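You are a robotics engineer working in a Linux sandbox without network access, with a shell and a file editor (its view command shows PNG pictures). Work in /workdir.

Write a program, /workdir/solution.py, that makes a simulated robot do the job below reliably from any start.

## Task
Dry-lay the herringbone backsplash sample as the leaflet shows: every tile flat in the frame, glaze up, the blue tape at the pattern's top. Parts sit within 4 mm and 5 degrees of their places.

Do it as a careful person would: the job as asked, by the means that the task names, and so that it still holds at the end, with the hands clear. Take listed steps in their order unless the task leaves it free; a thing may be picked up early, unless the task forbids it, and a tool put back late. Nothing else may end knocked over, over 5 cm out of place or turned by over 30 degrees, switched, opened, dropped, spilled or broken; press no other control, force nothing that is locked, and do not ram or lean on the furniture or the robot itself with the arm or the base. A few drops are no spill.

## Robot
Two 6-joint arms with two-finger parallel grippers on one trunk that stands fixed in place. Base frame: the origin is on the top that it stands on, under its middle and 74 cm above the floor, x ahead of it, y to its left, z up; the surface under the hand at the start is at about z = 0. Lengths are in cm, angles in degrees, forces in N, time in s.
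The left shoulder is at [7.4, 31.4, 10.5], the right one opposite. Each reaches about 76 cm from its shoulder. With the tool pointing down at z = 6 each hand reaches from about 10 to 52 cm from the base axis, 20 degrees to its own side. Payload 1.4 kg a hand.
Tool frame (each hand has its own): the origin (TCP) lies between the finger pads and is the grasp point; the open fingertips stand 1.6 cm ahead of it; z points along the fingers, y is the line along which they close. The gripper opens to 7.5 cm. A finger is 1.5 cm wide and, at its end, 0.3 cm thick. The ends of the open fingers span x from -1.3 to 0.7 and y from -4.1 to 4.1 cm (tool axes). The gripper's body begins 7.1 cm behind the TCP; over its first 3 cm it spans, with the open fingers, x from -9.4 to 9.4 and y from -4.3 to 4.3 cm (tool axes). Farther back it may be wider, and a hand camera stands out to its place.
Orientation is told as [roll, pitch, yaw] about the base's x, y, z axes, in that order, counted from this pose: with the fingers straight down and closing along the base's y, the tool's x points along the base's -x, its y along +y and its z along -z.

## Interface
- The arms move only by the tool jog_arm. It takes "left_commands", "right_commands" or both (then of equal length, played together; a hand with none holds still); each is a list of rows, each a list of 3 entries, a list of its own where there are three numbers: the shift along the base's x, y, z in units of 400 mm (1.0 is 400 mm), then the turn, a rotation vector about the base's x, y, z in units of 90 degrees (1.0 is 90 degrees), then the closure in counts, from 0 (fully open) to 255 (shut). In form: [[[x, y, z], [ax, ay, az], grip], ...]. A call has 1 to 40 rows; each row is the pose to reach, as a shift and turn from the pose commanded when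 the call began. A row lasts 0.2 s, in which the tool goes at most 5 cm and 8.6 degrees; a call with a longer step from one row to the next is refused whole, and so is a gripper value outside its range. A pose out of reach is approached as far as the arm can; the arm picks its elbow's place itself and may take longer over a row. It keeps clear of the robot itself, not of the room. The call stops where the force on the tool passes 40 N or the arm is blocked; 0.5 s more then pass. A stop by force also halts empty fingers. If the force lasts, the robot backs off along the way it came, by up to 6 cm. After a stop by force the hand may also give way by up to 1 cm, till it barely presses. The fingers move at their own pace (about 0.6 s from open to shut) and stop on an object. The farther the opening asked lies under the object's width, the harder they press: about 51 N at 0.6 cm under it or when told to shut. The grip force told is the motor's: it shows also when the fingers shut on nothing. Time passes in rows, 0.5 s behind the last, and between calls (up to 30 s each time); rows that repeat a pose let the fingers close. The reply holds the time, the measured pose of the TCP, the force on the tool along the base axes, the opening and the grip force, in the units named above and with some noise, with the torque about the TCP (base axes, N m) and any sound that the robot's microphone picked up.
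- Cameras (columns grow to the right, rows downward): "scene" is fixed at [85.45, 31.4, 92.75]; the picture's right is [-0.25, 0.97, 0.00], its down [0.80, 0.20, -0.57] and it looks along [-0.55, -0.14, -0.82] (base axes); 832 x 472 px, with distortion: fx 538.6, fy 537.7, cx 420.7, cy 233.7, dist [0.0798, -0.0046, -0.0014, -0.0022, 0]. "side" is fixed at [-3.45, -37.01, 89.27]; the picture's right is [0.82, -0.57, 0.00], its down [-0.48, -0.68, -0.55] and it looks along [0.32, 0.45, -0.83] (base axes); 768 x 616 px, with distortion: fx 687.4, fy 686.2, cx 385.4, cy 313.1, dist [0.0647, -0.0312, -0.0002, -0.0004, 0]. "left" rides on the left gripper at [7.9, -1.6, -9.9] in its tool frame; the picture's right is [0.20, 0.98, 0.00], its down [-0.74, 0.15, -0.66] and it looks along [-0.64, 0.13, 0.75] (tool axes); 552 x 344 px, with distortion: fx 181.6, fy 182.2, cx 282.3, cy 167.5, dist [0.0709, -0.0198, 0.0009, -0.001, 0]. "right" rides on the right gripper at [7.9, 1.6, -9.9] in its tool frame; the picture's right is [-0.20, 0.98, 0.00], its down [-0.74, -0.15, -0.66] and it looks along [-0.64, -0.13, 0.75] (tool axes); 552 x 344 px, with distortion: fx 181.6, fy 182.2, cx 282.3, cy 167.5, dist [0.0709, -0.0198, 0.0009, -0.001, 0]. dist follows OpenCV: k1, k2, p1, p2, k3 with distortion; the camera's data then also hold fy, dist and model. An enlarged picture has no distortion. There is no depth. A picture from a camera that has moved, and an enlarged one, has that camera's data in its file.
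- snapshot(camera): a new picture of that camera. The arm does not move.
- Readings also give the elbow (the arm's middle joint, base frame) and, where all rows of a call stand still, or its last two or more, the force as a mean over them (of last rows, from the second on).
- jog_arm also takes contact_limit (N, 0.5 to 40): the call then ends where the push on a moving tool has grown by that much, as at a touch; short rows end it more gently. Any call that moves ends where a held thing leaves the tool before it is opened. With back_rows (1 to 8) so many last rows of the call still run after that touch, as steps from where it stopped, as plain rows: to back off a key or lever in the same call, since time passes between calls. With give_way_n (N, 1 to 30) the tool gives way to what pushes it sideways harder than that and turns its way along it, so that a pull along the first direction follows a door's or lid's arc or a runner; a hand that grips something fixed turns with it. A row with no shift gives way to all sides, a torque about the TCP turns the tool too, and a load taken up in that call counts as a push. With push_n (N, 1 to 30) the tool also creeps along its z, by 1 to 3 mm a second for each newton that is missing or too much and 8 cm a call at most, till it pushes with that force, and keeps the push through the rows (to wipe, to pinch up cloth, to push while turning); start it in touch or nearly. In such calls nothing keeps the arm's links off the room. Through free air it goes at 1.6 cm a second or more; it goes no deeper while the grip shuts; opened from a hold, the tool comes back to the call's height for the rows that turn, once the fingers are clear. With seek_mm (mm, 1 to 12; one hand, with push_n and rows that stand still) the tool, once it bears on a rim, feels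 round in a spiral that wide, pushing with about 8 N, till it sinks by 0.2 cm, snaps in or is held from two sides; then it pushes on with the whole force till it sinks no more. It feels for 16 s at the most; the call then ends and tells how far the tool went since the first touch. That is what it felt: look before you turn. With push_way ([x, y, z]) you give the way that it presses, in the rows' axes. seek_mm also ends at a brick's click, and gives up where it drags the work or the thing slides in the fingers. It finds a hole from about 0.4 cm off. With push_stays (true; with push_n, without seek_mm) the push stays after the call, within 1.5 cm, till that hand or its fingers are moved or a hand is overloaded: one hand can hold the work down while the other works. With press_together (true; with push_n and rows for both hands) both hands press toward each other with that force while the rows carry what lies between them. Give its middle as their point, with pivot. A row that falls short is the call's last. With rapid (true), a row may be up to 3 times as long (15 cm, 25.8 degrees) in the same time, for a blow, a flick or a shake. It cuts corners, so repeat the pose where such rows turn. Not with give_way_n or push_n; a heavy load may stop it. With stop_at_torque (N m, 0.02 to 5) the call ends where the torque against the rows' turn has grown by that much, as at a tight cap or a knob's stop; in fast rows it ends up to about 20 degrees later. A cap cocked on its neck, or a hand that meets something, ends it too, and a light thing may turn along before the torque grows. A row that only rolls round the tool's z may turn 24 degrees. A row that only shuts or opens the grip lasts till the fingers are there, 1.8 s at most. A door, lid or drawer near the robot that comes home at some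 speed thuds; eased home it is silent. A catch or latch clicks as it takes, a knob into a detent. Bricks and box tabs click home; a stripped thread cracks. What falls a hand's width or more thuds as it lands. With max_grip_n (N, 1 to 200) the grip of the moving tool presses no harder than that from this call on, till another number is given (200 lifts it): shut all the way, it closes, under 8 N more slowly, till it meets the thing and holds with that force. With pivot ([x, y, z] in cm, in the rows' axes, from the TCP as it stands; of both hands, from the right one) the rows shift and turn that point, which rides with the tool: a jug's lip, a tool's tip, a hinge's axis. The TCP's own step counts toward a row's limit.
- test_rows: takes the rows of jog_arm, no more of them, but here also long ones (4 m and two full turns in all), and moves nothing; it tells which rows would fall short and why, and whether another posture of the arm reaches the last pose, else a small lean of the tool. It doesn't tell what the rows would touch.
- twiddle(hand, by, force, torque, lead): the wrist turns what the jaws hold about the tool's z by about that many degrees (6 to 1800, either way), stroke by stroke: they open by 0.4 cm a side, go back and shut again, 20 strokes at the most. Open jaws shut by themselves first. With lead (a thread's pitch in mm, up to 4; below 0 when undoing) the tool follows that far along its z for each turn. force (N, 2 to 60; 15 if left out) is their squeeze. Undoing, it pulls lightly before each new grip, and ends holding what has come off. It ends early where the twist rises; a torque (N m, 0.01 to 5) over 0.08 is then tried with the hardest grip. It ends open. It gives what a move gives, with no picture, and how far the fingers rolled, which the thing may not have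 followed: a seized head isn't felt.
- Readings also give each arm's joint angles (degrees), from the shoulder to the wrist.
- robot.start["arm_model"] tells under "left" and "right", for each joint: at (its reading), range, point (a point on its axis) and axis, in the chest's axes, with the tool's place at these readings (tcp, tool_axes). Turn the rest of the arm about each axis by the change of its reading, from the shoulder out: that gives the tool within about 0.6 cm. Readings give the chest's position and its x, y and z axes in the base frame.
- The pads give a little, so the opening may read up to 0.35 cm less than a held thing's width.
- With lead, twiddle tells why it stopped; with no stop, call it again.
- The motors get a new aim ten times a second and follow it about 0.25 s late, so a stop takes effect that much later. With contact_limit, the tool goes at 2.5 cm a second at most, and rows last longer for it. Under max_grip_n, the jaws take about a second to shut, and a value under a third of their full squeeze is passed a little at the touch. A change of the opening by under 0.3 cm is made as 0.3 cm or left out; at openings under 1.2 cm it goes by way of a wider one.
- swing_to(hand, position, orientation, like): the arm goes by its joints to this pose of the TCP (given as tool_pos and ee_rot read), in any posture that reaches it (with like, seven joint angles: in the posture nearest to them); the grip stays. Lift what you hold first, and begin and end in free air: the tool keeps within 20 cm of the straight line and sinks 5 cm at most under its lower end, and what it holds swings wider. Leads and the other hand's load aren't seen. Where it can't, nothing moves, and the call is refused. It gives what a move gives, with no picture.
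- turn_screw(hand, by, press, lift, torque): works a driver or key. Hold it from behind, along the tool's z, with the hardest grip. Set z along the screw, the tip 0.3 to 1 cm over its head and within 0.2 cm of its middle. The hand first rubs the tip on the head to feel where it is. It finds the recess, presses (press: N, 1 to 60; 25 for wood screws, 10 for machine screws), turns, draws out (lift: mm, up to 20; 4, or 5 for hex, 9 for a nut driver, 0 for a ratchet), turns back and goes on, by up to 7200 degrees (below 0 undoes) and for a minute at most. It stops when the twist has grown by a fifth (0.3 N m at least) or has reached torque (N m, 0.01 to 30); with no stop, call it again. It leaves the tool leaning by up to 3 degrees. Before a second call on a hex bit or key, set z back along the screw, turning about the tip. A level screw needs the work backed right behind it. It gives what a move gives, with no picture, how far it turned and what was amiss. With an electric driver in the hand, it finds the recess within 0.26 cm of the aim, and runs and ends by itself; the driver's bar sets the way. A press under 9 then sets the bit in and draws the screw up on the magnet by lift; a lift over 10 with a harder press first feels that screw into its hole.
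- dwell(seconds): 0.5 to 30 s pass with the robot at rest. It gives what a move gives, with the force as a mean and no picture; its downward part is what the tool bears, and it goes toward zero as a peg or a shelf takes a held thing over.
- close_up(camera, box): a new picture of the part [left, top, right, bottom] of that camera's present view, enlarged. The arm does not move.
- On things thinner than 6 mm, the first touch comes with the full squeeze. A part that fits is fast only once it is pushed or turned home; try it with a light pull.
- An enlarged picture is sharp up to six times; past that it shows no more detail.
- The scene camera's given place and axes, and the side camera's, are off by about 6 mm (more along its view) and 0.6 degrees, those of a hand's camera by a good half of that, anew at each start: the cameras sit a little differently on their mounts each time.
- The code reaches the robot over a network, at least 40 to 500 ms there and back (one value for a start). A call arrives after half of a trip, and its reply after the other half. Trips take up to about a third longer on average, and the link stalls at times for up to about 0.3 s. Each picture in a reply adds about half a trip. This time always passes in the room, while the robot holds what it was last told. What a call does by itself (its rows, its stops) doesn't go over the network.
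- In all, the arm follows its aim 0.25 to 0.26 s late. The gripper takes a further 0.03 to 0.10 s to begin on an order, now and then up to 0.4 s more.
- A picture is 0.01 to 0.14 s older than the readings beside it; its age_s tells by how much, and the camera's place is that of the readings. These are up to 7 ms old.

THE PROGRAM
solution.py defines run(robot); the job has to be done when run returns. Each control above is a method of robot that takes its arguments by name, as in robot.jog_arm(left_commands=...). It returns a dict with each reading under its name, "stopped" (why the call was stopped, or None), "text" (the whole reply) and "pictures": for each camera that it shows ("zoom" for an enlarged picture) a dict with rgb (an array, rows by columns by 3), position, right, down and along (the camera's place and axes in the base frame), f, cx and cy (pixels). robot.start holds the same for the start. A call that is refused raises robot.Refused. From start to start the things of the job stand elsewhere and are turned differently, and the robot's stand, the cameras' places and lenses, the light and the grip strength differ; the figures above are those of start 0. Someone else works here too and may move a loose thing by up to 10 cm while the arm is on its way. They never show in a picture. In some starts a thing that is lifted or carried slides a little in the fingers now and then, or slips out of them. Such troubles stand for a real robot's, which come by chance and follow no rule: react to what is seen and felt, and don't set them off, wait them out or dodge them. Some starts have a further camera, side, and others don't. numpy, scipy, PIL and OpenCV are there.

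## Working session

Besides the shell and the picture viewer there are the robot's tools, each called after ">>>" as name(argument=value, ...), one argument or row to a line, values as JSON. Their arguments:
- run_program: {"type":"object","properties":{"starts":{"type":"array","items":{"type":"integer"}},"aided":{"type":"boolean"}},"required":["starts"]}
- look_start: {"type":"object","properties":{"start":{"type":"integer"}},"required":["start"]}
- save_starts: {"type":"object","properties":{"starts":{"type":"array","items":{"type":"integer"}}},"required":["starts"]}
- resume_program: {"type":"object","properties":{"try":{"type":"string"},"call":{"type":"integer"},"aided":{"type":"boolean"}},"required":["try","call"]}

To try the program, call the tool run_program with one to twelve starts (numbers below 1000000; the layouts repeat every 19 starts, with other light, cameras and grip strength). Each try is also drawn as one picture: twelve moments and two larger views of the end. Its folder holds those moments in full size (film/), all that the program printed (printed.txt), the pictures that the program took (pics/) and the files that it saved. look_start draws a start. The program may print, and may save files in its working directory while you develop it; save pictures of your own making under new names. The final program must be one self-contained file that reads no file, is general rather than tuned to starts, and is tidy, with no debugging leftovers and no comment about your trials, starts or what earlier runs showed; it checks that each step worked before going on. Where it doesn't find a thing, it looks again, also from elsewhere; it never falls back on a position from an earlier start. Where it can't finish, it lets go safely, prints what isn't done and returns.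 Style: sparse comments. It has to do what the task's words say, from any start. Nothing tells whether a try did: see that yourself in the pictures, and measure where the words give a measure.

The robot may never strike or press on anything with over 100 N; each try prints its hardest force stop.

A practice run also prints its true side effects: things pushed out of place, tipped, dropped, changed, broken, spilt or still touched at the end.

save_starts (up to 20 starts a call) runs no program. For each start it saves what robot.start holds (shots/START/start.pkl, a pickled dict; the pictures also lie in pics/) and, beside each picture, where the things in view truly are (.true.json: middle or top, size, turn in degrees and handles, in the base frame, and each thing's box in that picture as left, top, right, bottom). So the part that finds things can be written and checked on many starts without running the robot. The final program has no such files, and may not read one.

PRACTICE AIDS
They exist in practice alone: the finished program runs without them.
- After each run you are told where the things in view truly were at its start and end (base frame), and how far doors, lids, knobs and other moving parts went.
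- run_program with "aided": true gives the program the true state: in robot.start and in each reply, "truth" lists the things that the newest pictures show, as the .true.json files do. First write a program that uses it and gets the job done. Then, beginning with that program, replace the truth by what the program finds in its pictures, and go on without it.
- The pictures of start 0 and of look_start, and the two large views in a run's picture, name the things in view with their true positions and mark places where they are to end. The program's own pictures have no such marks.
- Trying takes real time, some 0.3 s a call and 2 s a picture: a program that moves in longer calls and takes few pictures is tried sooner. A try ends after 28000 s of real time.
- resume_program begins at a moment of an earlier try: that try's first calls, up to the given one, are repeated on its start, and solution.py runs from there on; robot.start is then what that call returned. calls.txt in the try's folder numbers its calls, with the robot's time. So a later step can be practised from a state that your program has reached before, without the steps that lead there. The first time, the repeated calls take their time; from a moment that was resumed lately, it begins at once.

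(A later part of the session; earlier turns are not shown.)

```bash
cd /workdir && ls && wc -l main.py && sed -n 1,420p main.py
```

```text
a.txt
b.txt
bench.txt
build.sh
cal0.py
cal1.py
cal2.py
cal2b.py
cal3.py
cal3g.py
cal4.py
cl.py
dev.py
dev2.py
devhook.py
e1.py
e2.py
ed.py
ev_survey.py
few.py
job.txt
lg.py
main.py
old
pics
plot.py
replay.py
runs
shots
solution.py
start0
t_bias.py
t_cmd.py
t_det.py
t_free.py
t_fric.py
t_leaf.py
t_mount.py
t_plan.py
t_reach.py
t_tilt.py
tr.py
vis.py
viz
vw.py
x1.py
x2.py
x3.py
1550 main.py
"""Dry-lays the herringbone sample.

The hand cameras survey the bench and calibrate the arms on what they see. Each
tile is pinched by its upper half, steered over its place by sight, sunk between
its neighbours and let go. Lengths are in cm, poses are 4 x 4 matrices.
"""
import copy
import itertools

import cv2
import numpy as np
from scipy.ndimage import gaussian_filter1d
from scipy.optimize import linear_sum_assignment
from scipy.spatial.transform import Rotation

DEG = np.pi / 180
THICK = 1.0
BOARD_TOP, FLOOR, RIM = 0.9, 2.53, 3.18
ON_BOARD, LAID = BOARD_TOP + THICK, FLOOR + THICK
OUTER, INNER, BOARD = (12.52, 14.22), (10.71, 12.45), (44, 17.5)
TIP = 1.5
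PINCH, DEEP = 0.45, 0.7
PRESS = 0.2
CARRY, HIGH = 7.8, 12.5
WHOLE, NEAR, FINGERS = (0, 0, 1, 1), (.15, 0, .87, .72), (.32, .17, .72, .57)

# The leaflet's order; corners in half tile diagonals, right and down from the taped side.
PATTERN = [
    ("teal top right corner", [(5.5, 0), (6, 0), (6, 1.5), (5.5, 2), (4.5, 1)]),
    ("teal top left corner", [(0, 0), (1.5, 0), (0, 1.5)]),
    ("white top triangle", [(3.5, 0), (5.5, 0), (4.5, 1)]),
    ("teal upper right", [(6, 1.5), (6, 3.5), (5.5, 4), (4.5, 3)]),
    ("teal upper left", [(1.5, 0), (2.5, 1), (0, 3.5), (0, 1.5)]),
    ("white top", [(1.5, 0), (3.5, 0), (5.5, 2), (4.5, 3)]),
    ("teal lower right", [(6, 3.5), (6, 5.5), (5.5, 6), (4.5, 5)]),
    ("teal middle left", [(1.5, 2), (2.5, 3), (0, 5.5), (0, 3.5)]),
    ("white upper whole", [(2.5, 1), (5.5, 4), (4.5, 5), (1.5, 2)]),
    ("white bottom", [(2.5, 5), (4.5, 7), (2.5, 7), (1.5, 6)]),
    ("teal lower left", [(1.5, 4), (2.5, 5), (0.5, 7), (0, 7), (0, 5.5)]),
    ("white lower whole", [(2.5, 3), (5.5, 6), (4.5, 7), (1.5, 4)]),
    ("teal bottom triangle", [(1.5, 6), (2.5, 7), (0.5, 7)]),
    ("teal bottom right corner", [(6, 5.5), (6, 7), (4.5, 7)]),
]
# Kinds of edge: weights on a view's shades, bias in pixels, how far the colour runs down the side.
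CONTRAST = {"teal": (1, 0, 0, 0, -.2, .2), "white": (0, 1, 0, 0, .12, 0), "tape": (0, 0, 1, 0, -.2, 0),
            "rim": (0, 0, 0, 1, 0, 0), "finger": (0, 0, 0, -1, 0, 0)}


class Trouble(Exception):
    pass


def note(*what):
    pass


# Geometry

def pose(R=np.eye(3), p=(0, 0, 0)):
    T = np.eye(4)
    T[:3, :3], T[:3, 3] = R, p
    return T


def turn(v):
    return cv2.Rodrigues(np.asarray(v, float))[0]


def planar(x, y, z, yaw=0.):
    return pose(turn([0, 0, yaw]), (x, y, z))


def inv(T):
    return pose(T[:3, :3].T, -T[:3, :3].T @ T[:3, 3])


def apply(T, P):
    return np.asarray(P, float) @ T[:3, :3].T + T[:3, 3]


def nudge(T, x):
    return pose(turn(x[3:]) @ T[:3, :3], T[:3, 3] + x[:3])


def diff(A, B):
    return np.r_[A[:3, 3] - B[:3, 3], Rotation.from_matrix(A[:3, :3] @ B[:3, :3].T).as_rotvec()]


def raised(T, by):
    return pose(T[:3, :3], T[:3, 3] + [0, 0, by])


def yaw_of(T):
    return np.arctan2(T[1, 0], T[0, 0])


def levelled(T, z):
    return planar(T[0, 3], T[1, 3], z, yaw_of(T))


def rigid(axes, p):
    u, _, v = np.linalg.svd(np.array(axes, float).T)
    return pose(u @ v, p)


def wrap(a):
    return (a + np.pi) % (2 * np.pi) - np.pi


def norm(v):
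    return np.linalg.norm(v, axis=-1)


def cross(a, b):
    return a[..., [1, 2, 0]] * b[..., [2, 0, 1]] - a[..., [2, 0, 1]] * b[..., [1, 2, 0]]


def inward(P):
    e = np.roll(P, -1, 0) - P
    return np.c_[-e[:, 1], e[:, 0]] / norm(e)[:, None]


def area_centre(P):
    Q = np.roll(P, -1, 0)
    c = P[:, 0] * Q[:, 1] - P[:, 1] * Q[:, 0]
    return abs(c.sum()) / 2, c @ (P + Q) / (3 * c.sum())


def outside(outline, points):
    """How far points lie outside a convex outline; below zero inside it."""
    n = inward(outline[:, :2])
    return ((outline[:, :2] * n).sum(1) - points[..., :2] @ n.T).max(-1)


def apart(points, spot):
    """How far a spot lies, in plan, outside the hull of these points."""
    hull = cv2.convexHull(points[:, :2].astype(np.float32))
    return -cv2.pointPolygonTest(hull, tuple(map(float, spot)), True)


def edge(a, b, into, contrast, step=.3, spare=.3):
    """Samples of an edge, as rows of point, inward way, tangent and contrast."""
    a, b = np.array(a, float), np.array(b, float)
    length = norm(b - a)
    at = np.linspace(spare, length - spare, max(3, int(length / step)))[:, None]
    rest = np.r_[into, (b - a) / length, CONTRAST[contrast]]
    return np.c_[a + at * (b - a) / length, np.tile(rest, (len(at), 1))]


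DOWN = pose(np.diag([-1., 1, -1]))
HALF_TURN = planar(0, 0, 0, np.pi)
COMPASS = np.c_[np.cos(np.arange(120) * 3 * DEG), np.sin(np.arange(120) * 3 * DEG)]


# The things of the job

class Shape:
    """A tile's glazed face about its centre, and where the fingers go."""

    def __init__(self, colour, outline):
        self.colour = colour
        self.outline = P = np.c_[outline, np.zeros(len(outline))]
        self.solid = np.r_[P, P - [0, 0, THICK]]
        self.area = area_centre(outline)[0]
        Q, n = np.roll(P, -1, 0), np.c_[inward(outline), np.zeros(len(P))]
        self.edges = np.concatenate([edge(a, b, m, colour) for a, b, m in zip(P, Q, n)])
        reach = (outline @ COMPASS.T).max(0)
        self.reach = np.array([np.roll(reach, i) for i in range(len(reach))])
        self.turns = [pose(), HALF_TURN] if np.allclose(reach, self.reach[60], atol=.05) else [pose()]
        sides = np.argsort(norm(Q - P))
        across = [i for i in sides if (n @ n[i]).min() < -.99 and np.ptp(P @ n[i]) < 5]
        i = across[0] if across else sides[-1]
        along = np.array([n[i, 1], -n[i, 0], 0])
        self.width = np.ptp(P @ n[i])
        middle = n[i] * (P[i] @ n[i] + self.width / 2)
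        first, last = P[i] @ along + .8, Q[i] @ along - .8
        centre = np.clip(0, first, last)
        self.pinch = pose(np.c_[-along, n[i], [0, 0, -1]], middle + centre * along)
        self.shifts = [0] + [s for s in (2, -2, 4, -4) if across and first < centre - s < last]

    def grasps(self, depth, pitch=0, roll=0, shift=0):
        """Tool poses in the tile's axes; pitch turns the fingers about their closing line."""
        lean = pose(turn([0, -pitch * DEG, 0]) @ turn([roll * DEG, 0, 0])) @ pose(p=(0, 0, -TIP))
        pinch = self.pinch @ pose(p=(shift, 0, depth - .3 * np.sin(abs(pitch) * DEG)))
        return [pinch @ half @ lean for half in (pose(), HALF_TURN)]


class Place:
    """A tile's place in the frame's axes."""

    def __init__(self, name, corners, shapes):
        unit = 5 / np.sqrt(2)
        P = np.array([((u - 3) * unit, (3.5 - v) * unit) for u, v in corners[::-1]])
        n = inward(P)
        lines = (n * P).sum(1) + np.where(np.abs(n).max(1) > .9, .06, .1)
        P = np.array([np.linalg.solve(n[[i - 1, i]], lines[[i - 1, i]]) for i in range(len(P))])
        centre = area_centre(P)[1]
        self.name, self.tile, self.done, self.steps, self.troubles = name, None, False, 0, 0
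        new = Shape(name.split()[0], P - centre)
        for shape, i in itertools.product(shapes + [new], (0, 60)):
            if shape.colour == new.colour and np.allclose(shape.reach[i], new.reach[0], atol=.03):
                self.shape, self.T = shape, planar(*centre, LAID - RIM, i * 3 * DEG)
                break
        if self.shape is new:
            shapes.append(new)


class Body:
    """Something seen by its edges, tied to an expected pose with some slack."""

    def __init__(self, T, edges=None):
        self.edges = edges
        self.expect(T, 3, 3, 30, 30)

    def expect(self, T, xy, z, tilt, yaw):
        self.anchor, self.slack = T, np.array([xy, xy, z, tilt * DEG, tilt * DEG, yaw * DEG])
        self.T = T


class Tile(Body):
    def __init__(self, shape, T):
        super().__init__(T, shape.edges)
        self.shape, self.flat, self.afloat = shape, True, 0

    def corners(self):
        return apply(self.T, self.shape.outline)

    def top(self, points):
        """The glaze's height over these points."""
        n, centre, z = self.T[:3, 2], self.T[:3, 3], self.corners()[:, 2]
        return np.clip(centre[2] - (points[..., :2] - centre[:2]) @ n[:2] / n[2], z.min(), z.max())

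    def overhangs(self):
        return not self.flat and self.corners()[:, 2].min() < THICK + .45


def tipped_up(T):
    """The pose of a tile that overhangs the board when it is tipped flat about the board's edge."""
    n, base = T[:3, 2], apply(T, (0, 0, -THICK))
    axis = cross(n, np.array([0, 0, 1.])) / max(.01, norm(n[:2]))
    downhill = cross(n, axis)
    pivot = base + downhill * np.clip((BOARD_TOP - base[2]) / min(downhill[2], -.01), -6, 6)
    R = turn(axis * np.arccos(n[2]))
    return pose(R, pivot - R @ pivot) @ T


def frame_edges():
    (ox, oy), (ix, iy) = OUTER, INNER
    E = [edge((-10, 14.18, .11), (10, 14.18, .11), (0, -1, 0), "tape", .4),
         edge((-10, 12.55, .11), (10, 12.55, .11), (0, 1, 0), "tape", .4),
         edge((-ox, -oy, 0), (ox, -oy, 0), (0, 1, 0), "rim", .4),
         edge((-ix, -iy, 0), (ix, -iy, 0), (0, -1, 0), "rim", .4)]
    for s in (-1, 1):
        E += [edge((s * ox, -oy, 0), (s * ox, oy, 0), (-s, 0, 0), "rim", .4),
              edge((s * ix, -iy, 0), (s * ix, iy, 0), (s, 0, 0), "rim", .4),
              edge((s * 10.04, iy, .05), (s * 10.04, oy, .05), (-s, 0, 0), "tape")]
    return np.concatenate(E)


def rectangle(x, y):
    return np.array([(-x, -y, 0), (x, -y, 0), (x, y, 0), (-x, y, 0)], float)


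def finger_edges(gap, camera_y):
    E = []
    for s in (-1, 1):
        y = s * gap / 2
        E += [edge((.6, y + s * .303, 1.3), (.65, y + s * .677, -.9), (0, -s, 0), "finger", .15, 0),
              edge((.5, y + s * .08, 1.55), (.5, y + s * .2, 1.55), (0, 0, -1), "finger", .025, 0)]
        if s * (y - camera_y) > 1:
            E.append(edge((-.96, y, .9), (-2.84, y, -1.6), (1, 0, 0), "finger", .2, 0))
    return np.concatenate(E)


HAND = np.array([(x, s * y, z) for s in (-1, 1) for x, y, z in
                 ((-9.4, 4.3, -7.1), (-4.5, 6, -6), (1.5, 6, -6), (10, 3.5, -8.5), (-9.4, 4.3, -20))])


def hand_solids(gap):
    solids = [list(itertools.product((-6, 0), (-6, 6), (-6.2, -9)))]
    for s in (-1, 1):
        tip, waist, root = ([(x, s * (gap / 2 + y), z) for x in xs for y in (0, thick)]
                            for z, xs, thick in ((1.6, (-.55, .7), .3), (-1.6, (-2.9, .7), .8),
                                                 (-6, (-4.5, 1.3), 2.5)))
        solids += [tip + waist, waist + root]
    return [np.array(P, float) for P in solids]


# Seeing

class View:
    """A picture from a hand's camera, which is at T."""

    def __init__(self, arm, picture):
        self.arm, self.rgb = arm, picture["rgb"].astype(np.float32)
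        r, g, b = cv2.split(self.rgb / np.median(self.rgb[:len(self.rgb) // 2, :, 1]))
        R, G, B = r ** 2.2, g ** 2.2, b ** 2.2
        self.shades = cv2.merge([90 * (1.5 * g - r - .5 * b), 48 * B, 42 * (B - R), 48 * R + 24 * G])
        self.size = np.array(self.rgb.shape[1::-1])
        self.f, self.centre = picture["f"], np.array([picture["cx"], picture["cy"]]) - .6
        told = rigid([picture[k] for k in ("right", "down", "along")], picture["position"])
        self.q, self.play, self.gap = arm.joints(told @ inv(arm.told_mount)), arm.play, arm.gap
        self.T = arm.camera(self.q, self.play)
        self.slack = 1
        self.hand = self.cover(inv(arm.mount), hand_solids(arm.gap), .02)
        self.found = None

    def project(self, P):
        return P[..., :2] / np.maximum(P[..., 2:], .1) * self.f + self.centre

    def pixels(self, points):
        return self.project(apply(inv(self.T), points))

    def on_plane(self, uv, z):
        rays = np.c_[(uv - self.centre) / self.f, np.ones(len(uv))] @ self.T[:3, :3].T
        return self.T[:3, 3] + rays * (z - self.T[2, 3]) / np.minimum(rays[:, 2:], -.05)

    def cover(self, T, solids, margin):
        """Mask of convex solids that T takes to the camera's axes."""
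        mask = np.zeros(self.rgb.shape[:2], np.uint8)
        for P in solids:
            hull = cv2.convexHull(self.project(apply(T, P)).astype(np.int32))
            cv2.fillConvexPoly(mask, hull, 1)
            cv2.polylines(mask, [hull], True, 1, int(2 * margin * self.f))
        return mask

    def shows(self, uv, border=5):
        u, v = np.clip(uv, 0, self.size - 1).astype(int).T
        return (uv >= border).all(1) & (uv < self.size - border).all(1) & (self.hand[v, u] == 0)

    def blobs(self):
        """Whole, convex patches of glaze colour."""
        if self.found is None:
            r, g, b = cv2.split(cv2.GaussianBlur(self.rgb, (0, 0), .7))
            teal = np.where(b - g < .6 * (g - r) + 6, (g - r) / (g + r + 30), 0)
            white = np.where(np.abs(r - b) < .3 * g, b, 0)
            found = list(self.patches("teal", teal, g - r, (.03, .06, .1, .15, .2)))
            found += self.patches("white", white, b, (70, 85, 100, 115, 135, 155, 180, 205, 230))
            self.found = []
            for blob in sorted(found, key=lambda blob: -blob.sharpness):
                if all(norm(blob.middle - other.middle) > 2 for other in self.found):
                    self.found.append(blob)
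        return self.found

    def blobs_at(self, tile):
        return [blob for blob in self.blobs() if blob.colour == tile.shape.colour and blob.miss(tile.T) < 2.2]

    def gains(self, colour, known, centre):
        """How much better each pixel is explained as a further tile's glaze, and as its side."""
        shade = cv2.GaussianBlur(self.shades[..., int(colour == "white")], (0, 0), .8)
        near = self.cover(inv(self.T), [np.c_[centre[:2] + 9 * COMPASS, np.full(120, FLOOR)]], 0) > 0
        seen = (shade > .55 * np.percentile(shade[near], 98)) if near.any() else shade > np.inf
        expected = self.cover(inv(self.T), known, 0)
        maybe, surely = cv2.dilate(expected, np.ones((4, 4))), cv2.erode(expected, np.ones((4, 4)))
        gains = np.dstack([np.where(seen, 1. - maybe, -1), np.where(seen, -1., surely)]) * (1 - self.hand[..., None])
        return np.pad(cv2.GaussianBlur(gains, (0, 0), 1)[1:-1, 1:-1], ((1, 1), (1, 1), (0, 0)))

    def patches(self, colour, strength, shade, levels):
        slope = np.hypot(*np.gradient(shade))
        for level in levels:
            mask = ((strength > level) & (self.hand == 0)).astype(np.uint8)
            for contour in cv2.findContours(mask, cv2.RETR_EXTERNAL, cv2.CHAIN_APPROX_NONE)[0]:
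                area = cv2.contourArea(contour)
                if area < 30 or area < .85 * cv2.contourArea(cv2.convexHull(contour)):
                    continue
                rim = contour[:, 0]
                grown = (rim[:, None] + [(1, 0), (-1, 0), (0, 1), (0, -1)]).reshape(-1, 2)
                if self.shows(grown, 0).all():
                    hull = cv2.convexHull(((grown + np.repeat(rim, 4, 0)) / 2).astype(np.float32))
                    blob = Blob(self, colour, hull[:, 0].astype(float), np.percentile(slope[rim[:, 1], rim[:, 0]], 30))
                    if 4 < blob.area < 100 and blob.range < 42 and blob.sharpness > 3.5:
                        yield blob


class Blob:
    def __init__(self, view, colour, hull, sharpness):
        self.view, self.colour, self.hull, self.sharpness = view, colour, hull, sharpness
        self.area, self.middle = area_centre(view.on_plane(hull, ON_BOARD))
        self.pixel = view.pixels(self.middle[None])
        self.range = norm(self.middle - view.T[:3, 3])

    def miss(self, T):
        return norm(self.view.on_plane(self.pixel, T[2, 3])[0] - T[:3, 3])


class Marks:
    """Points of a body, each of which should fall on a line in a view."""

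    def __init__(self, view, body, points, pixels, normals, noise, looked=0):
        self.view, self.body, self.points, self.pixels = view, body, points, pixels
        self.normals, self.noise, self.looked = normals, noise, looked

    def errors(self):
        seen = self.view.pixels(apply(self.body.T, self.points))
        return ((seen - self.pixels) * self.normals).sum(1)

    def slopes(self):
        """The errors' change as the body, then the camera, shifts and turns."""
        C, n = self.view.T, self.normals
        world = apply(self.body.T, self.points)
        P = apply(inv(C), world)
        g = np.c_[n, -(n * P[:, :2]).sum(1) / P[:, 2]] * self.view.f / P[:, 2:] @ C[:3, :3].T
        return np.hstack([g, cross(world - self.body.T[:3, 3], g), -g, cross(g, world - C[:3, 3])])


def centre_marks(blob, body):
    return Marks(blob.view, body, np.zeros((2, 3)), blob.pixel, np.eye(2), 1.)


def hull_marks(blob, tile):
    ways = COMPASS[::5]
    corners = (blob.view.pixels(tile.corners()) @ ways.T).argmax(0)
    return Marks(blob.view, tile, tile.shape.outline[corners], blob.hull[(blob.hull @ ways.T).argmax(0)], ways, 4.)


def edge_marks(view, body, reach, edges=None):
    """Looks for the body's edges within reach (cm) of where they are expected."""
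    E = body.edges if edges is None else edges
    T = inv(view.T) @ body.T
    eye = inv(T)[:3, 3] - E[:, :3]
```

```bash
cd /workdir && sed -n 420,820p main.py
```

```text
    eye = inv(T)[:3, 3] - E[:, :3]
    side_on = np.clip(-(eye * E[:, 3:6]).sum(1) / norm(eye), 0, 1)
    E = np.c_[E[:, :2], E[:, 2] - E[:, 14] * (side_on > 0), E[:, 3:14], 1 + side_on]
    P = apply(T, E[:, :3])
    uv = view.project(P)
    keep = (P[:, 2] > 3) & (norm(P) < 38) & view.shows(uv)
    if keep.sum() < 5:
        return []
    E, P, uv = E[keep], P[keep], uv[keep]
    along = view.project(apply(T, E[:, :3] + .01 * E[:, 6:9])) - uv
    along /= norm(along)[:, None]
    n = along[:, ::-1] * [-1, 1]
    n *= np.sign(((view.project(apply(T, E[:, :3] + .01 * E[:, 3:6])) - uv) * n).sum(1))[:, None]
    reach = max(2., reach * view.f / np.median(P[:, 2]))
    s = np.arange(-reach - 3, reach + 3.01, .5)
    profile = 0
    for k in (-1.5, -.5, .5, 1.5):
        grid = ((uv + k * along)[:, None] + s[:, None] * n[:, None]).astype(np.float32)
        profile += cv2.remap(view.shades, grid, None, cv2.INTER_LINEAR, borderMode=cv2.BORDER_REPLICATE)
    rise = gaussian_filter1d((profile * E[:, None, 9:13]).sum(2) / 2, 1.4, order=1, mode="nearest")
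    score = np.zeros_like(rise)
    mid = rise[:, 6:-6]
    score[:, 6:-6] = mid * (mid >= rise[:, 5:-7]) * (mid > rise[:, 7:-5])
    score *= np.exp(-.35 * (s / reach) ** 2)
    i, j = np.arange(len(E)), np.clip(score.argmax(1), 1, len(s) - 2)
    a, b, c = rise[i, j - 1], rise[i, j], rise[i, j + 1]
    offset = s[j] + .25 * (a - c) / np.minimum(a - 2 * b + c, -1e-6) + E[:, 13]
    good = score[i, j] > 4
    return [Marks(view, body, E[good, :3], (uv + offset[:, None] * n)[good], n[good], E[good, 14], len(E))]


def agreement(marks, body=None):
    """The share of the edge points looked for that were found in place."""
    marks = [m for m in marks if body in (None, m.body)]
    return sum((np.abs(m.errors()) < m.noise).sum() for m in marks) / max(10, sum(m.looked for m in marks))


def adjust(marks, bodies=(), views=(), arms=(), steps=2, outlier=.6):
    """Robust least squares over the poses of bodies and views and the arms' faults."""
    at, size = {}, 0
    for item in (*bodies, *views, *arms):
        at[item] = np.arange(size, size + (len(item.faults) if item in arms else 6))
        size = at[item][-1] + 1
    ties = [(view, view.arm.sureness(view.q) / view.slack ** 2,
             view.arm.leverage(view.q, view.play) if arms else None) for view in views]
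    idle = np.arange(size, size + 6)
    for _ in range(steps):
        H, b = np.zeros((size + 6, size + 6)), np.zeros(size + 6)

        def add(index, J, weighted, r):
            H[np.ix_(index, index)] += weighted @ J
            b[index] -= weighted @ r

        for m in marks:
            r, J = m.errors(), m.slopes()
            w = 1 / (m.noise ** 2 + (r / outlier) ** 2)
            add(np.r_[at.get(m.body, idle), at.get(m.view, idle)], J, J.T * w, r)
        for body in bodies:
            add(at[body], np.eye(6), np.diag(body.slack ** -2.), diff(body.T, body.anchor))
        for view, W, lever in ties:
            index, J = at[view], np.eye(6)
            if arms:
                index, J = np.r_[index, at[view.arm]], np.c_[J, -lever]
            add(index, J, J.T @ W, diff(view.T, view.arm.camera(view.q, view.play)))
        for arm in arms:
            add(at[arm], np.eye(len(arm.faults)), np.diag(arm.SPREAD ** -2.), arm.faults)
        x = np.linalg.solve(H[:size, :size], b[:size])
        for item in (*bodies, *views):
            item.T = nudge(item.T, x[at[item]])
        for arm in arms:
            arm.faults = arm.faults + x[at[arm]]


def fit_edges(views, bodies, reaches, free=False, arms=()):
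    for reach in reaches:
        marks = [m for view in views for body in bodies for m in edge_marks(view, body, reach)]
        adjust(marks, bodies, views if free else (), arms, outlier=max(.6, 5 * reach))
    return marks


def gather(views, radius, known=()):
    """Groups the views' blobs by the spot that they show."""
    spots = [Body(spot.T) for spot in known]
    for spot, old in zip(spots, known):
        spot.colour, spot.blobs = old.colour, []
    for blob in sorted((blob for view in views for blob in view.blobs()), key=lambda blob: blob.range):
        near = [(blob.miss(spot.T), i) for i, spot in enumerate(spots)
                if spot.colour == blob.colour and all(b.view is not blob.view for b in spot.blobs)]
        if near and min(near)[0] < radius:
            spots[min(near)[1]].blobs.append(blob)
        else:
            spots.append(Body(pose(p=blob.view.on_plane(blob.pixel, ON_BOARD)[0])))
            spots[-1].colour, spots[-1].blobs = blob.colour, [blob]
    return [spot for spot in spots if spot.blobs]


def match(shape, blobs, z):
    """The shape's best pose for these blobs, and how far (cm) their outlines miss it."""
    steep = max(blobs, key=lambda blob: (blob.view.T[2, 3] - z) / blob.range)
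    P = steep.view.on_plane(steep.hull, z)
    middle = area_centre(P)[1]
    misfit = np.sqrt(((shape.reach - ((P - middle)[:, :2] @ COMPASS.T).max(0)) ** 2).mean(1))
    dips = np.nonzero((misfit <= np.roll(misfit, 1)) & (misfit < np.roll(misfit, -1)))[0]
    best = (9., None)
    for i in sorted(dips, key=lambda i: misfit[i])[:3]:
        if misfit[i] < min(1.2, misfit.min() + .25):
            tile = Tile(shape, planar(*middle, i * 3 * DEG))
            tile.expect(tile.T, 3, .7, 15, 30)
            for _ in range(5):
                marks = [hull_marks(blob, tile) for blob in blobs]
                adjust(marks, [tile], steps=1, outlier=1)
            misses = [np.sqrt((m.errors() ** 2).mean()) * b.range / b.view.f for m, b in zip(marks, blobs)]
            if .2 < tile.T[2, 3] < 5 and tile.T[2, 2] > .7:
                best = min(best, (np.median(misses), tile), key=lambda found: found[0])
    return best


def find_frame(views):
    """Finds the blue tape in a plan view, then the rim on one side of it."""
    cell = .3
    x, y = np.meshgrid(np.arange(0, 70, cell), np.arange(-70, 70, cell), indexing="ij")
    grid = np.c_[x.ravel(), y.ravel(), np.full(x.size, RIM)]
    votes, total = np.zeros(x.size), np.full(x.size, .3)
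    for view in views:
        uv = view.pixels(grid)
        seen = np.nonzero(view.shows(uv) & (norm(grid - view.T[:3, 3]) < 42))[0]
        r, g, b = view.rgb[tuple(uv[seen, ::-1].round().astype(int).T)].T
        votes[seen] += (b - g > .3 * (b - r)) & (b - r > .15 * (b + r + 30))
        total[seen] += 1
    blue = (votes / total > .4).reshape(x.shape).astype(np.uint8)
    blue = cv2.morphologyEx(blue, cv2.MORPH_CLOSE, np.ones((7, 7)))
    best = (100, None)
    for contour in cv2.findContours(blue, cv2.RETR_EXTERNAL, cv2.CHAIN_APPROX_SIMPLE)[0]:
        box = cv2.boxPoints(cv2.minAreaRect(contour))[:, ::-1] * cell + [0, -70]
        short, long = sorted([box[1] - box[0], box[2] - box[1]], key=norm)
        if 16 < norm(long) < 24 and norm(short) < 4:
            for way in (long, -long):
                T = planar(*box.mean(0), RIM, np.arctan2(way[1], way[0])) @ planar(0, -13.35, 0)
                frame = Body(T, frame_edges())
                frame.expect(T, 2, .01, .01, 5)
                marks = fit_edges(views, [frame], (1, .6, .4, .3))
                count = sum((np.abs(m.errors()) < 2).sum() for m in marks)
                note("frame", frame.T[:2, 3], count, sum(m.looked for m in marks))
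                if count > .4 * sum(m.looked for m in marks):
                    best = max(best, (count, frame), key=lambda found: found[0])
    return best[1]


class Bench:
    """What is known to lie where."""

    def __init__(self, frame, places):
        self.frame, self.places, self.loose, self.lost = frame, places, [], {}
        self.T = levelled(frame.T, 0)

    def laid(self):
        return [place.tile for place in self.places if place.tile]

    def tiles(self, but=None):
        return [tile for tile in self.loose + self.laid() if tile is not but]

    def missing(self):
        shapes = [place.shape for place in self.places]
        for tile in self.tiles():
            shapes.remove(tile.shape)
        return shapes

    def forget(self, tile):
        self.lost[tile.shape] = tile.T
        self.loose = [other for other in self.loose if other is not tile]
        for place in self.places:
            if place.tile is tile:
                place.tile, place.done = None, False

    def board(self):
        return apply(self.T, rectangle(*BOARD))

    def things(self, points, tiles):
        """For each thing, how far the points lie outside it in plan, and its height there."""
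        outer, inner = (outside(apply(self.frame.T, rectangle(*size)), points) for size in (OUTER, INNER))
        fixed = [(outside(self.board(), points), BOARD_TOP), (outer, FLOOR), (np.maximum(outer, -inner), RIM + .1)]
        return fixed + [(outside(tile.corners(), points), tile.top(points)) for tile in tiles]

    def room(self, points, but=None):
        """How far points are from whatever reaches up to them."""
        return np.min([np.where(points[..., 2] > top + .1, 9, gap)
                       for gap, top in self.things(points, self.tiles(but))], 0)

    def height(self, points, margin, tiles):
        return np.max([np.where(gap < margin, top, 0) for gap, top in self.things(points, tiles)], 0)

    def clear(self, T, spare):
        """Whether a hand at T keeps off the bench and the leaflet behind the frame."""
        x, y, z = apply(inv(self.T) @ T, HAND).T
        return z.min() > 2.9 + spare and not ((np.abs(x) < 24) & (y > 19.3 - spare + .45 * z)).any()

    def afloat(self, tile, T):
        """How far a tile at T is above resting on what lies under it."""
        P = apply(T, np.r_[tile.shape.outline, tile.edges[:, :3]] - [0, 0, THICK])
        under = [other for other in self.tiles(tile) if other.T[2, 3] < T[2, 3] + .3]
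        return (P[:, 2] - self.height(P, -.3, under)).min()

    def settle(self, tile, views, free=False):
        """Fits a loose tile as resting on the bench, and flat where it nearly is."""
        tile.expect(tile.T, 1, .5, 10, 10)
        fit_edges(views, [tile], (.4, .2, .1), free)
        T = levelled(tile.T, tile.T[2, 3])
        tile.afloat = self.afloat(tile, T)
        tile.flat = np.ptp(tile.corners()[:, 2]) < .6 and abs(tile.afloat) < .33
        if tile.flat:
            tile.expect(raised(T, -tile.afloat), 1, .03, .15, 10)
        else:
            tile.afloat = self.afloat(tile, tile.T)
            tile.anchor, tile.slack[2] = raised(tile.T, -tile.afloat), max(.08, tile.afloat ** 2)
        return agreement(fit_edges(views, [tile], (.15, .1), free))

    def identify(self, spots):
        """Adds the missing tiles that these spots show."""
        shapes, fits = self.missing(), {}
        for spot, shape in itertools.product(spots, set(shapes)):
            blobs = spot.blobs[:5]
            if spot.colour == shape.colour and .5 < np.median([b.area for b in blobs]) / shape.area < 1.7:
                miss, tile = match(shape, blobs, spot.T[2, 3])
                if miss < .4:
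                    share = self.settle(tile, [blob.view for blob in blobs])
                    cost = miss + .3 * (1 - share) + .15 / len(blobs) + .1 * min(abs(tile.afloat), 2)
                    fits[spot, shape] = (cost, tile)
        costs = [[fits.get((spot, shape), (9,))[0] for spot in spots] + [.7] * len(shapes) for shape in shapes]
        self.loose += [fits[spots[j], shapes[i]][1] for i, j in zip(*linear_sum_assignment(costs)) if j < len(spots)]

    def rescan(self, views):
        spots = [spot for spot in gather(views, 2) if not any(
            tile.shape.colour == spot.colour and spot.blobs[0].miss(tile.T) < 1.5 for tile in self.tiles())]
        before = len(self.loose)
        self.identify(spots)
        note("rescan", len(self.missing()), len(spots), [(t.shape.colour, round(t.shape.area), t.T[:3, 3], t.T[:2, 2], round(t.afloat, 2)) for t in self.loose[before:]])

    def hunt(self, shape, views):
        """Searches for a dropped tile, which may make one patch with others of its colour."""
        known = [tile.corners() for tile in self.tiles() if tile.shape.colour == shape.colour]
        guess = self.lost[shape]
        gains = [view.gains(shape.colour, known, guess[:3, 3]) for view in views]
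        E = shape.edges[::3]
        face = np.concatenate([E[:, :3] + .25 * E[:, 3:6], .6 * E[::2, :3], .25 * E[::4, :3]])
        points = np.r_[face, E[:, :3] - [0, 0, .6]]

        def placed(x, P):
            R = Rotation.from_rotvec(x[:, 3:] * [1, 1, 0]) * Rotation.from_rotvec(x[:, 3:] * [0, 0, 1])
            return P @ R.as_matrix().transpose(0, 2, 1) + x[:, None, :3]

        def worth(x):
            P, total = placed(x, points), 0
            outward = x[:, None, :3] - placed(x, E[:, 3:6])
            for view, gain in zip(views, gains):
                u, v = np.clip(view.pixels(P), 0, view.size - 1).astype(int).transpose(2, 0, 1)
                found, eye = gain[v, u], view.T[:3, 3] - P[:, len(face):]
                facing = np.maximum(0, (eye * outward).sum(2) / norm(eye))
                total += shape.area * found[:, :len(face), 0].mean(1) + (found[:, len(face):, 1] * facing).sum(1)
            return total / len(views)

        random = np.random.default_rng(0)
        x = random.normal(np.r_[guess[:2, 3], 0, 0, 0, yaw_of(guess)], [3, 3, 0, 0, 0, 1.2], (12000, 6))
        under = self.height(placed(x, E[:, :3]), -.2, self.tiles())
        x[:, 2] = THICK + np.where(np.arange(len(x)) % 2, under.max(1), (under.max(1) + under.min(1)) / 2)
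        for spread in np.geomspace(.5, .08, 10):
            best = x[np.argsort(-worth(x))[:40]]
            x = np.r_[best, random.normal(np.repeat(best, 40, 0), spread * np.array([1, 1, .5, .2, .2, .25]))]
        score, (*centre, roll, pitch, yaw) = worth(best[:1])[0], best[0]
        tile = Tile(shape, pose(turn([roll, pitch, 0]) @ turn([0, 0, yaw]), centre))
        share = self.settle(tile, views)
        note("hunt", score, share, best[0], tile.T[:3, 3], tile.T[:2, 2], tile.afloat, "guess", guess[:3, 3])
        if score > 1 and share > .55 and abs(tile.afloat) < .7:
            self.loose.append(tile)

    def recognise(self, tile, blob):
        """Fits a tile anew to its blob; it may turn out to be one that looks like it."""
        shapes = {other.shape: other for other in self.loose + [tile]
                  if other.shape.colour == tile.shape.colour and .8 < other.shape.area / tile.shape.area < 1.25}
        self.loose.remove(tile)
        fits = []
        for shape, other in shapes.items():
            miss, found = match(shape, [blob], tile.T[2, 3])
            if miss < .25:
                share = self.settle(found, [blob.view])
                fits.append((share - .2 * min(abs(found.afloat), 1) + .08 * (other is tile), other, found))
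        note("recognise", [(round(s, 2), round(f.shape.area), f.T[2, 3].round(2)) for s, _, f in fits])
        score, other, found = max(fits, key=lambda fit: fit[0], default=(0, tile, None))
        if other is not tile and score > .85:
            self.loose = [t for t in self.loose if t.shape is not other.shape] + [found]
            self.lost[tile.shape] = other.T
            raise Trouble("it is another tile")
        self.loose.append(tile)
        if other is tile and score > .75:
            T = min((found.T @ half for half in tile.shape.turns), key=lambda T: norm(diff(T, tile.T)[3:]))
            if np.abs(apply(T, tile.shape.outline) - tile.corners())[:, :2].max() > .45:
                tile.T = T

    def open_edges(self, body):
        """A body's edges but those that a laid tile beside them blurs."""
        E = body.edges
        beside = apply(body.T, E[:, :3] - .5 * E[:, 3:6])
        keep = np.ones(len(E), bool)
        for tile in self.laid():
            if tile is not body and (body is self.frame or tile.shape.colour == body.shape.colour == "teal"):
                keep &= outside(tile.corners(), beside) > 0
        return E[keep]

    def locate(self, views, doubt=(), flat=False):
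        """Fits the views to the frame, and the laid tiles with them."""
        laid = self.laid()
        for tile in laid:
            slack = (.05, .02, .1, .5) if tile not in doubt else (.5, .02, .1, 5) if flat else (.5, .3, 5, 5)
            tile.expect(tile.T, *slack)
        edges = {body: self.open_edges(body) for body in [self.frame] + laid}
        for view in views:
            view.slack = 4
        for reach in (.35, .18, .08):
            marks = [m for view in views for body, E in edges.items() for m in edge_marks(view, body, reach, E)]
            adjust(marks, laid, views, outlier=max(.6, 5 * reach))
        note("locate", round(agreement(marks, self.frame), 2), round(agreement(marks), 2), sum(m.looked for m in marks), diff(views[-1].T, views[-1].arm.camera(views[-1].q, views[-1].play)) * [1, 1, 1, 57, 57, 57])
        return marks

    def poses(self, place):
        return [self.frame.T @ place.T @ half for half in place.shape.turns]

    def astray(self, place, tile, points=None):
        """How far a tile's corners, or other points of it, are from their places."""
        points = tile.shape.outline if points is None else points
        goal = min(self.poses(place), key=lambda T: norm(diff(T, tile.T)[3:]))
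        return apply(tile.T, points) - apply(goal, points)

    def roomiest(self, shape, goal):
        """The goal, shifted a little where laid tiles have come too near."""
        points = np.r_[shape.outline, shape.edges[:, :3]] - [0, 0, .7]
        steps = np.linspace(-.16, .16, 9)
        shifts = np.array(list(itertools.product(steps, steps, (0,), (0,), (0,), steps[::2] / shape.reach.max())))
        poses = [nudge(goal, shift) for shift in shifts]
        P = np.array([apply(T, points) for T in poses])
        worth = np.minimum(self.room(P).min(1), .15) - .3 * norm(P - apply(goal, points)).mean(1)
        return poses[worth.argmax()]

    def free_spots(self, shape, cost):
        """Poses on the board or the frame's floor where a tile leaves room for the fingers, best first."""
        tips = apply(shape.pinch, [(x, s * (shape.width / 2 + 1), 0) for x in (-1.5, 1.5) for s in (-1, 1)])
        extent = np.r_[shape.edges[::4, :3], shape.outline, tips] - [0, 0, .6]
        grid = apply(self.T, list(itertools.product(*(np.arange(3.5 - size, size - 3.4, 2) for size in BOARD), [0])))
        grid[:, 2] = self.height(grid, 0, []) + THICK
        grid = grid[(grid[:, 2] < LAID + .1) & (self.room(grid - [0, 0, .6]) > 2)]
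        costs, spots = cost(grid[:, :2]) + grid[:, 2], []
        for yaw in np.arange(18) * 20 * DEG:
            room = self.room(grid[:, None] + apply(planar(0, 0, 0, yaw), extent)).min(1)
            spots += [(c - 4 * min(r, 2), planar(*p, yaw)) for p, r, c in zip(grid, room, costs) if r > .7]
        return [spot for _, spot in sorted(spots, key=lambda spot: spot[0])]


# Moving

def closure(gap):
    return int(np.clip(round(255 * (1 - gap / 7.5)), 0, 255))


class Arm:
    """An arm and a model of how its true pose differs from its readings."""

    JOINTS = [0, 1, 3, 4, 5, 6]
    # Joint zeros, sag, play, the stand's shift and tilt, the camera's seat.
    SPREAD = np.r_[np.array([1, 1, 1, 3, 2, 4, 1, 1, 1, 1.5, .05, .05]) * DEG,
                   1, .5, .5, np.array([1, 1, .5]) * DEG, .35, .35, .35, np.full(3, .4 * DEG)]

    def __init__(self, robot, side):
        self.robot, self.side, self.out = robot, side, 1 if side == "left" else -1
        start = robot.start
        model, chest = start["arm_model"][side], np.array([0, 0, start["chest position"][2]])
        self.zero, self.limits = (np.radians(model[k])[self.JOINTS] for k in ("at", "range"))
        axes = np.array(model["axis"], float)[self.JOINTS]
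        self.axes, self.points = axes / norm(axes)[:, None], np.array(model["point"])[self.JOINTS] + chest
        self.home, self.foot = rigid(model["tool_axes"], model["tcp"] + chest), self.points[0, :2]
        self.size = np.tile(start["pictures"][side]["rgb"].shape[1::-1], 2)
        s = self.out
        self.told_mount = rigid([(.2028 * s, .9792, 0), (-.7388, .1531 * s, -.6564), (-.6427, .1332 * s, .7544)],
                                (7.9, -1.65 * s, -9.95))
        self.mount = self.told_mount
        self.faults, self.play = np.zeros(len(self.SPREAD)), np.zeros(6)
        self.q = np.radians(start[side + "_joint angles"])[self.JOINTS]
        self.closure, self.obstacles, self.held = 0, None, None
        self.take(start)
        self.aim = self.read

    def take(self, reply):
        R = Rotation.from_euler("xyz", reply[self.side + "_ee_rot"], degrees=True).as_matrix()
        self.read = pose(R, reply[self.side + "_tool_pos"]) @ DOWN
        before, self.q = self.q, np.radians(reply[self.side + "_joint angles"])[self.JOINTS]
        self.q = self.joints(self.read)
        self.play = np.clip(self.play + (self.q - before) / (.15 * DEG), -1, 1)
        self.gap, self.squeeze = reply[self.side + "_finger_gap"], reply[self.side + "_grasp_force"]
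        self.force = np.array(reply[self.side + "_wrist_force"])

    def chain(self, q):
        G, axes, points = np.eye(4), [], []
        for axis, point, angle in zip(self.axes, self.points, q - self.zero):
            axes.append(G[:3, :3] @ axis)
```

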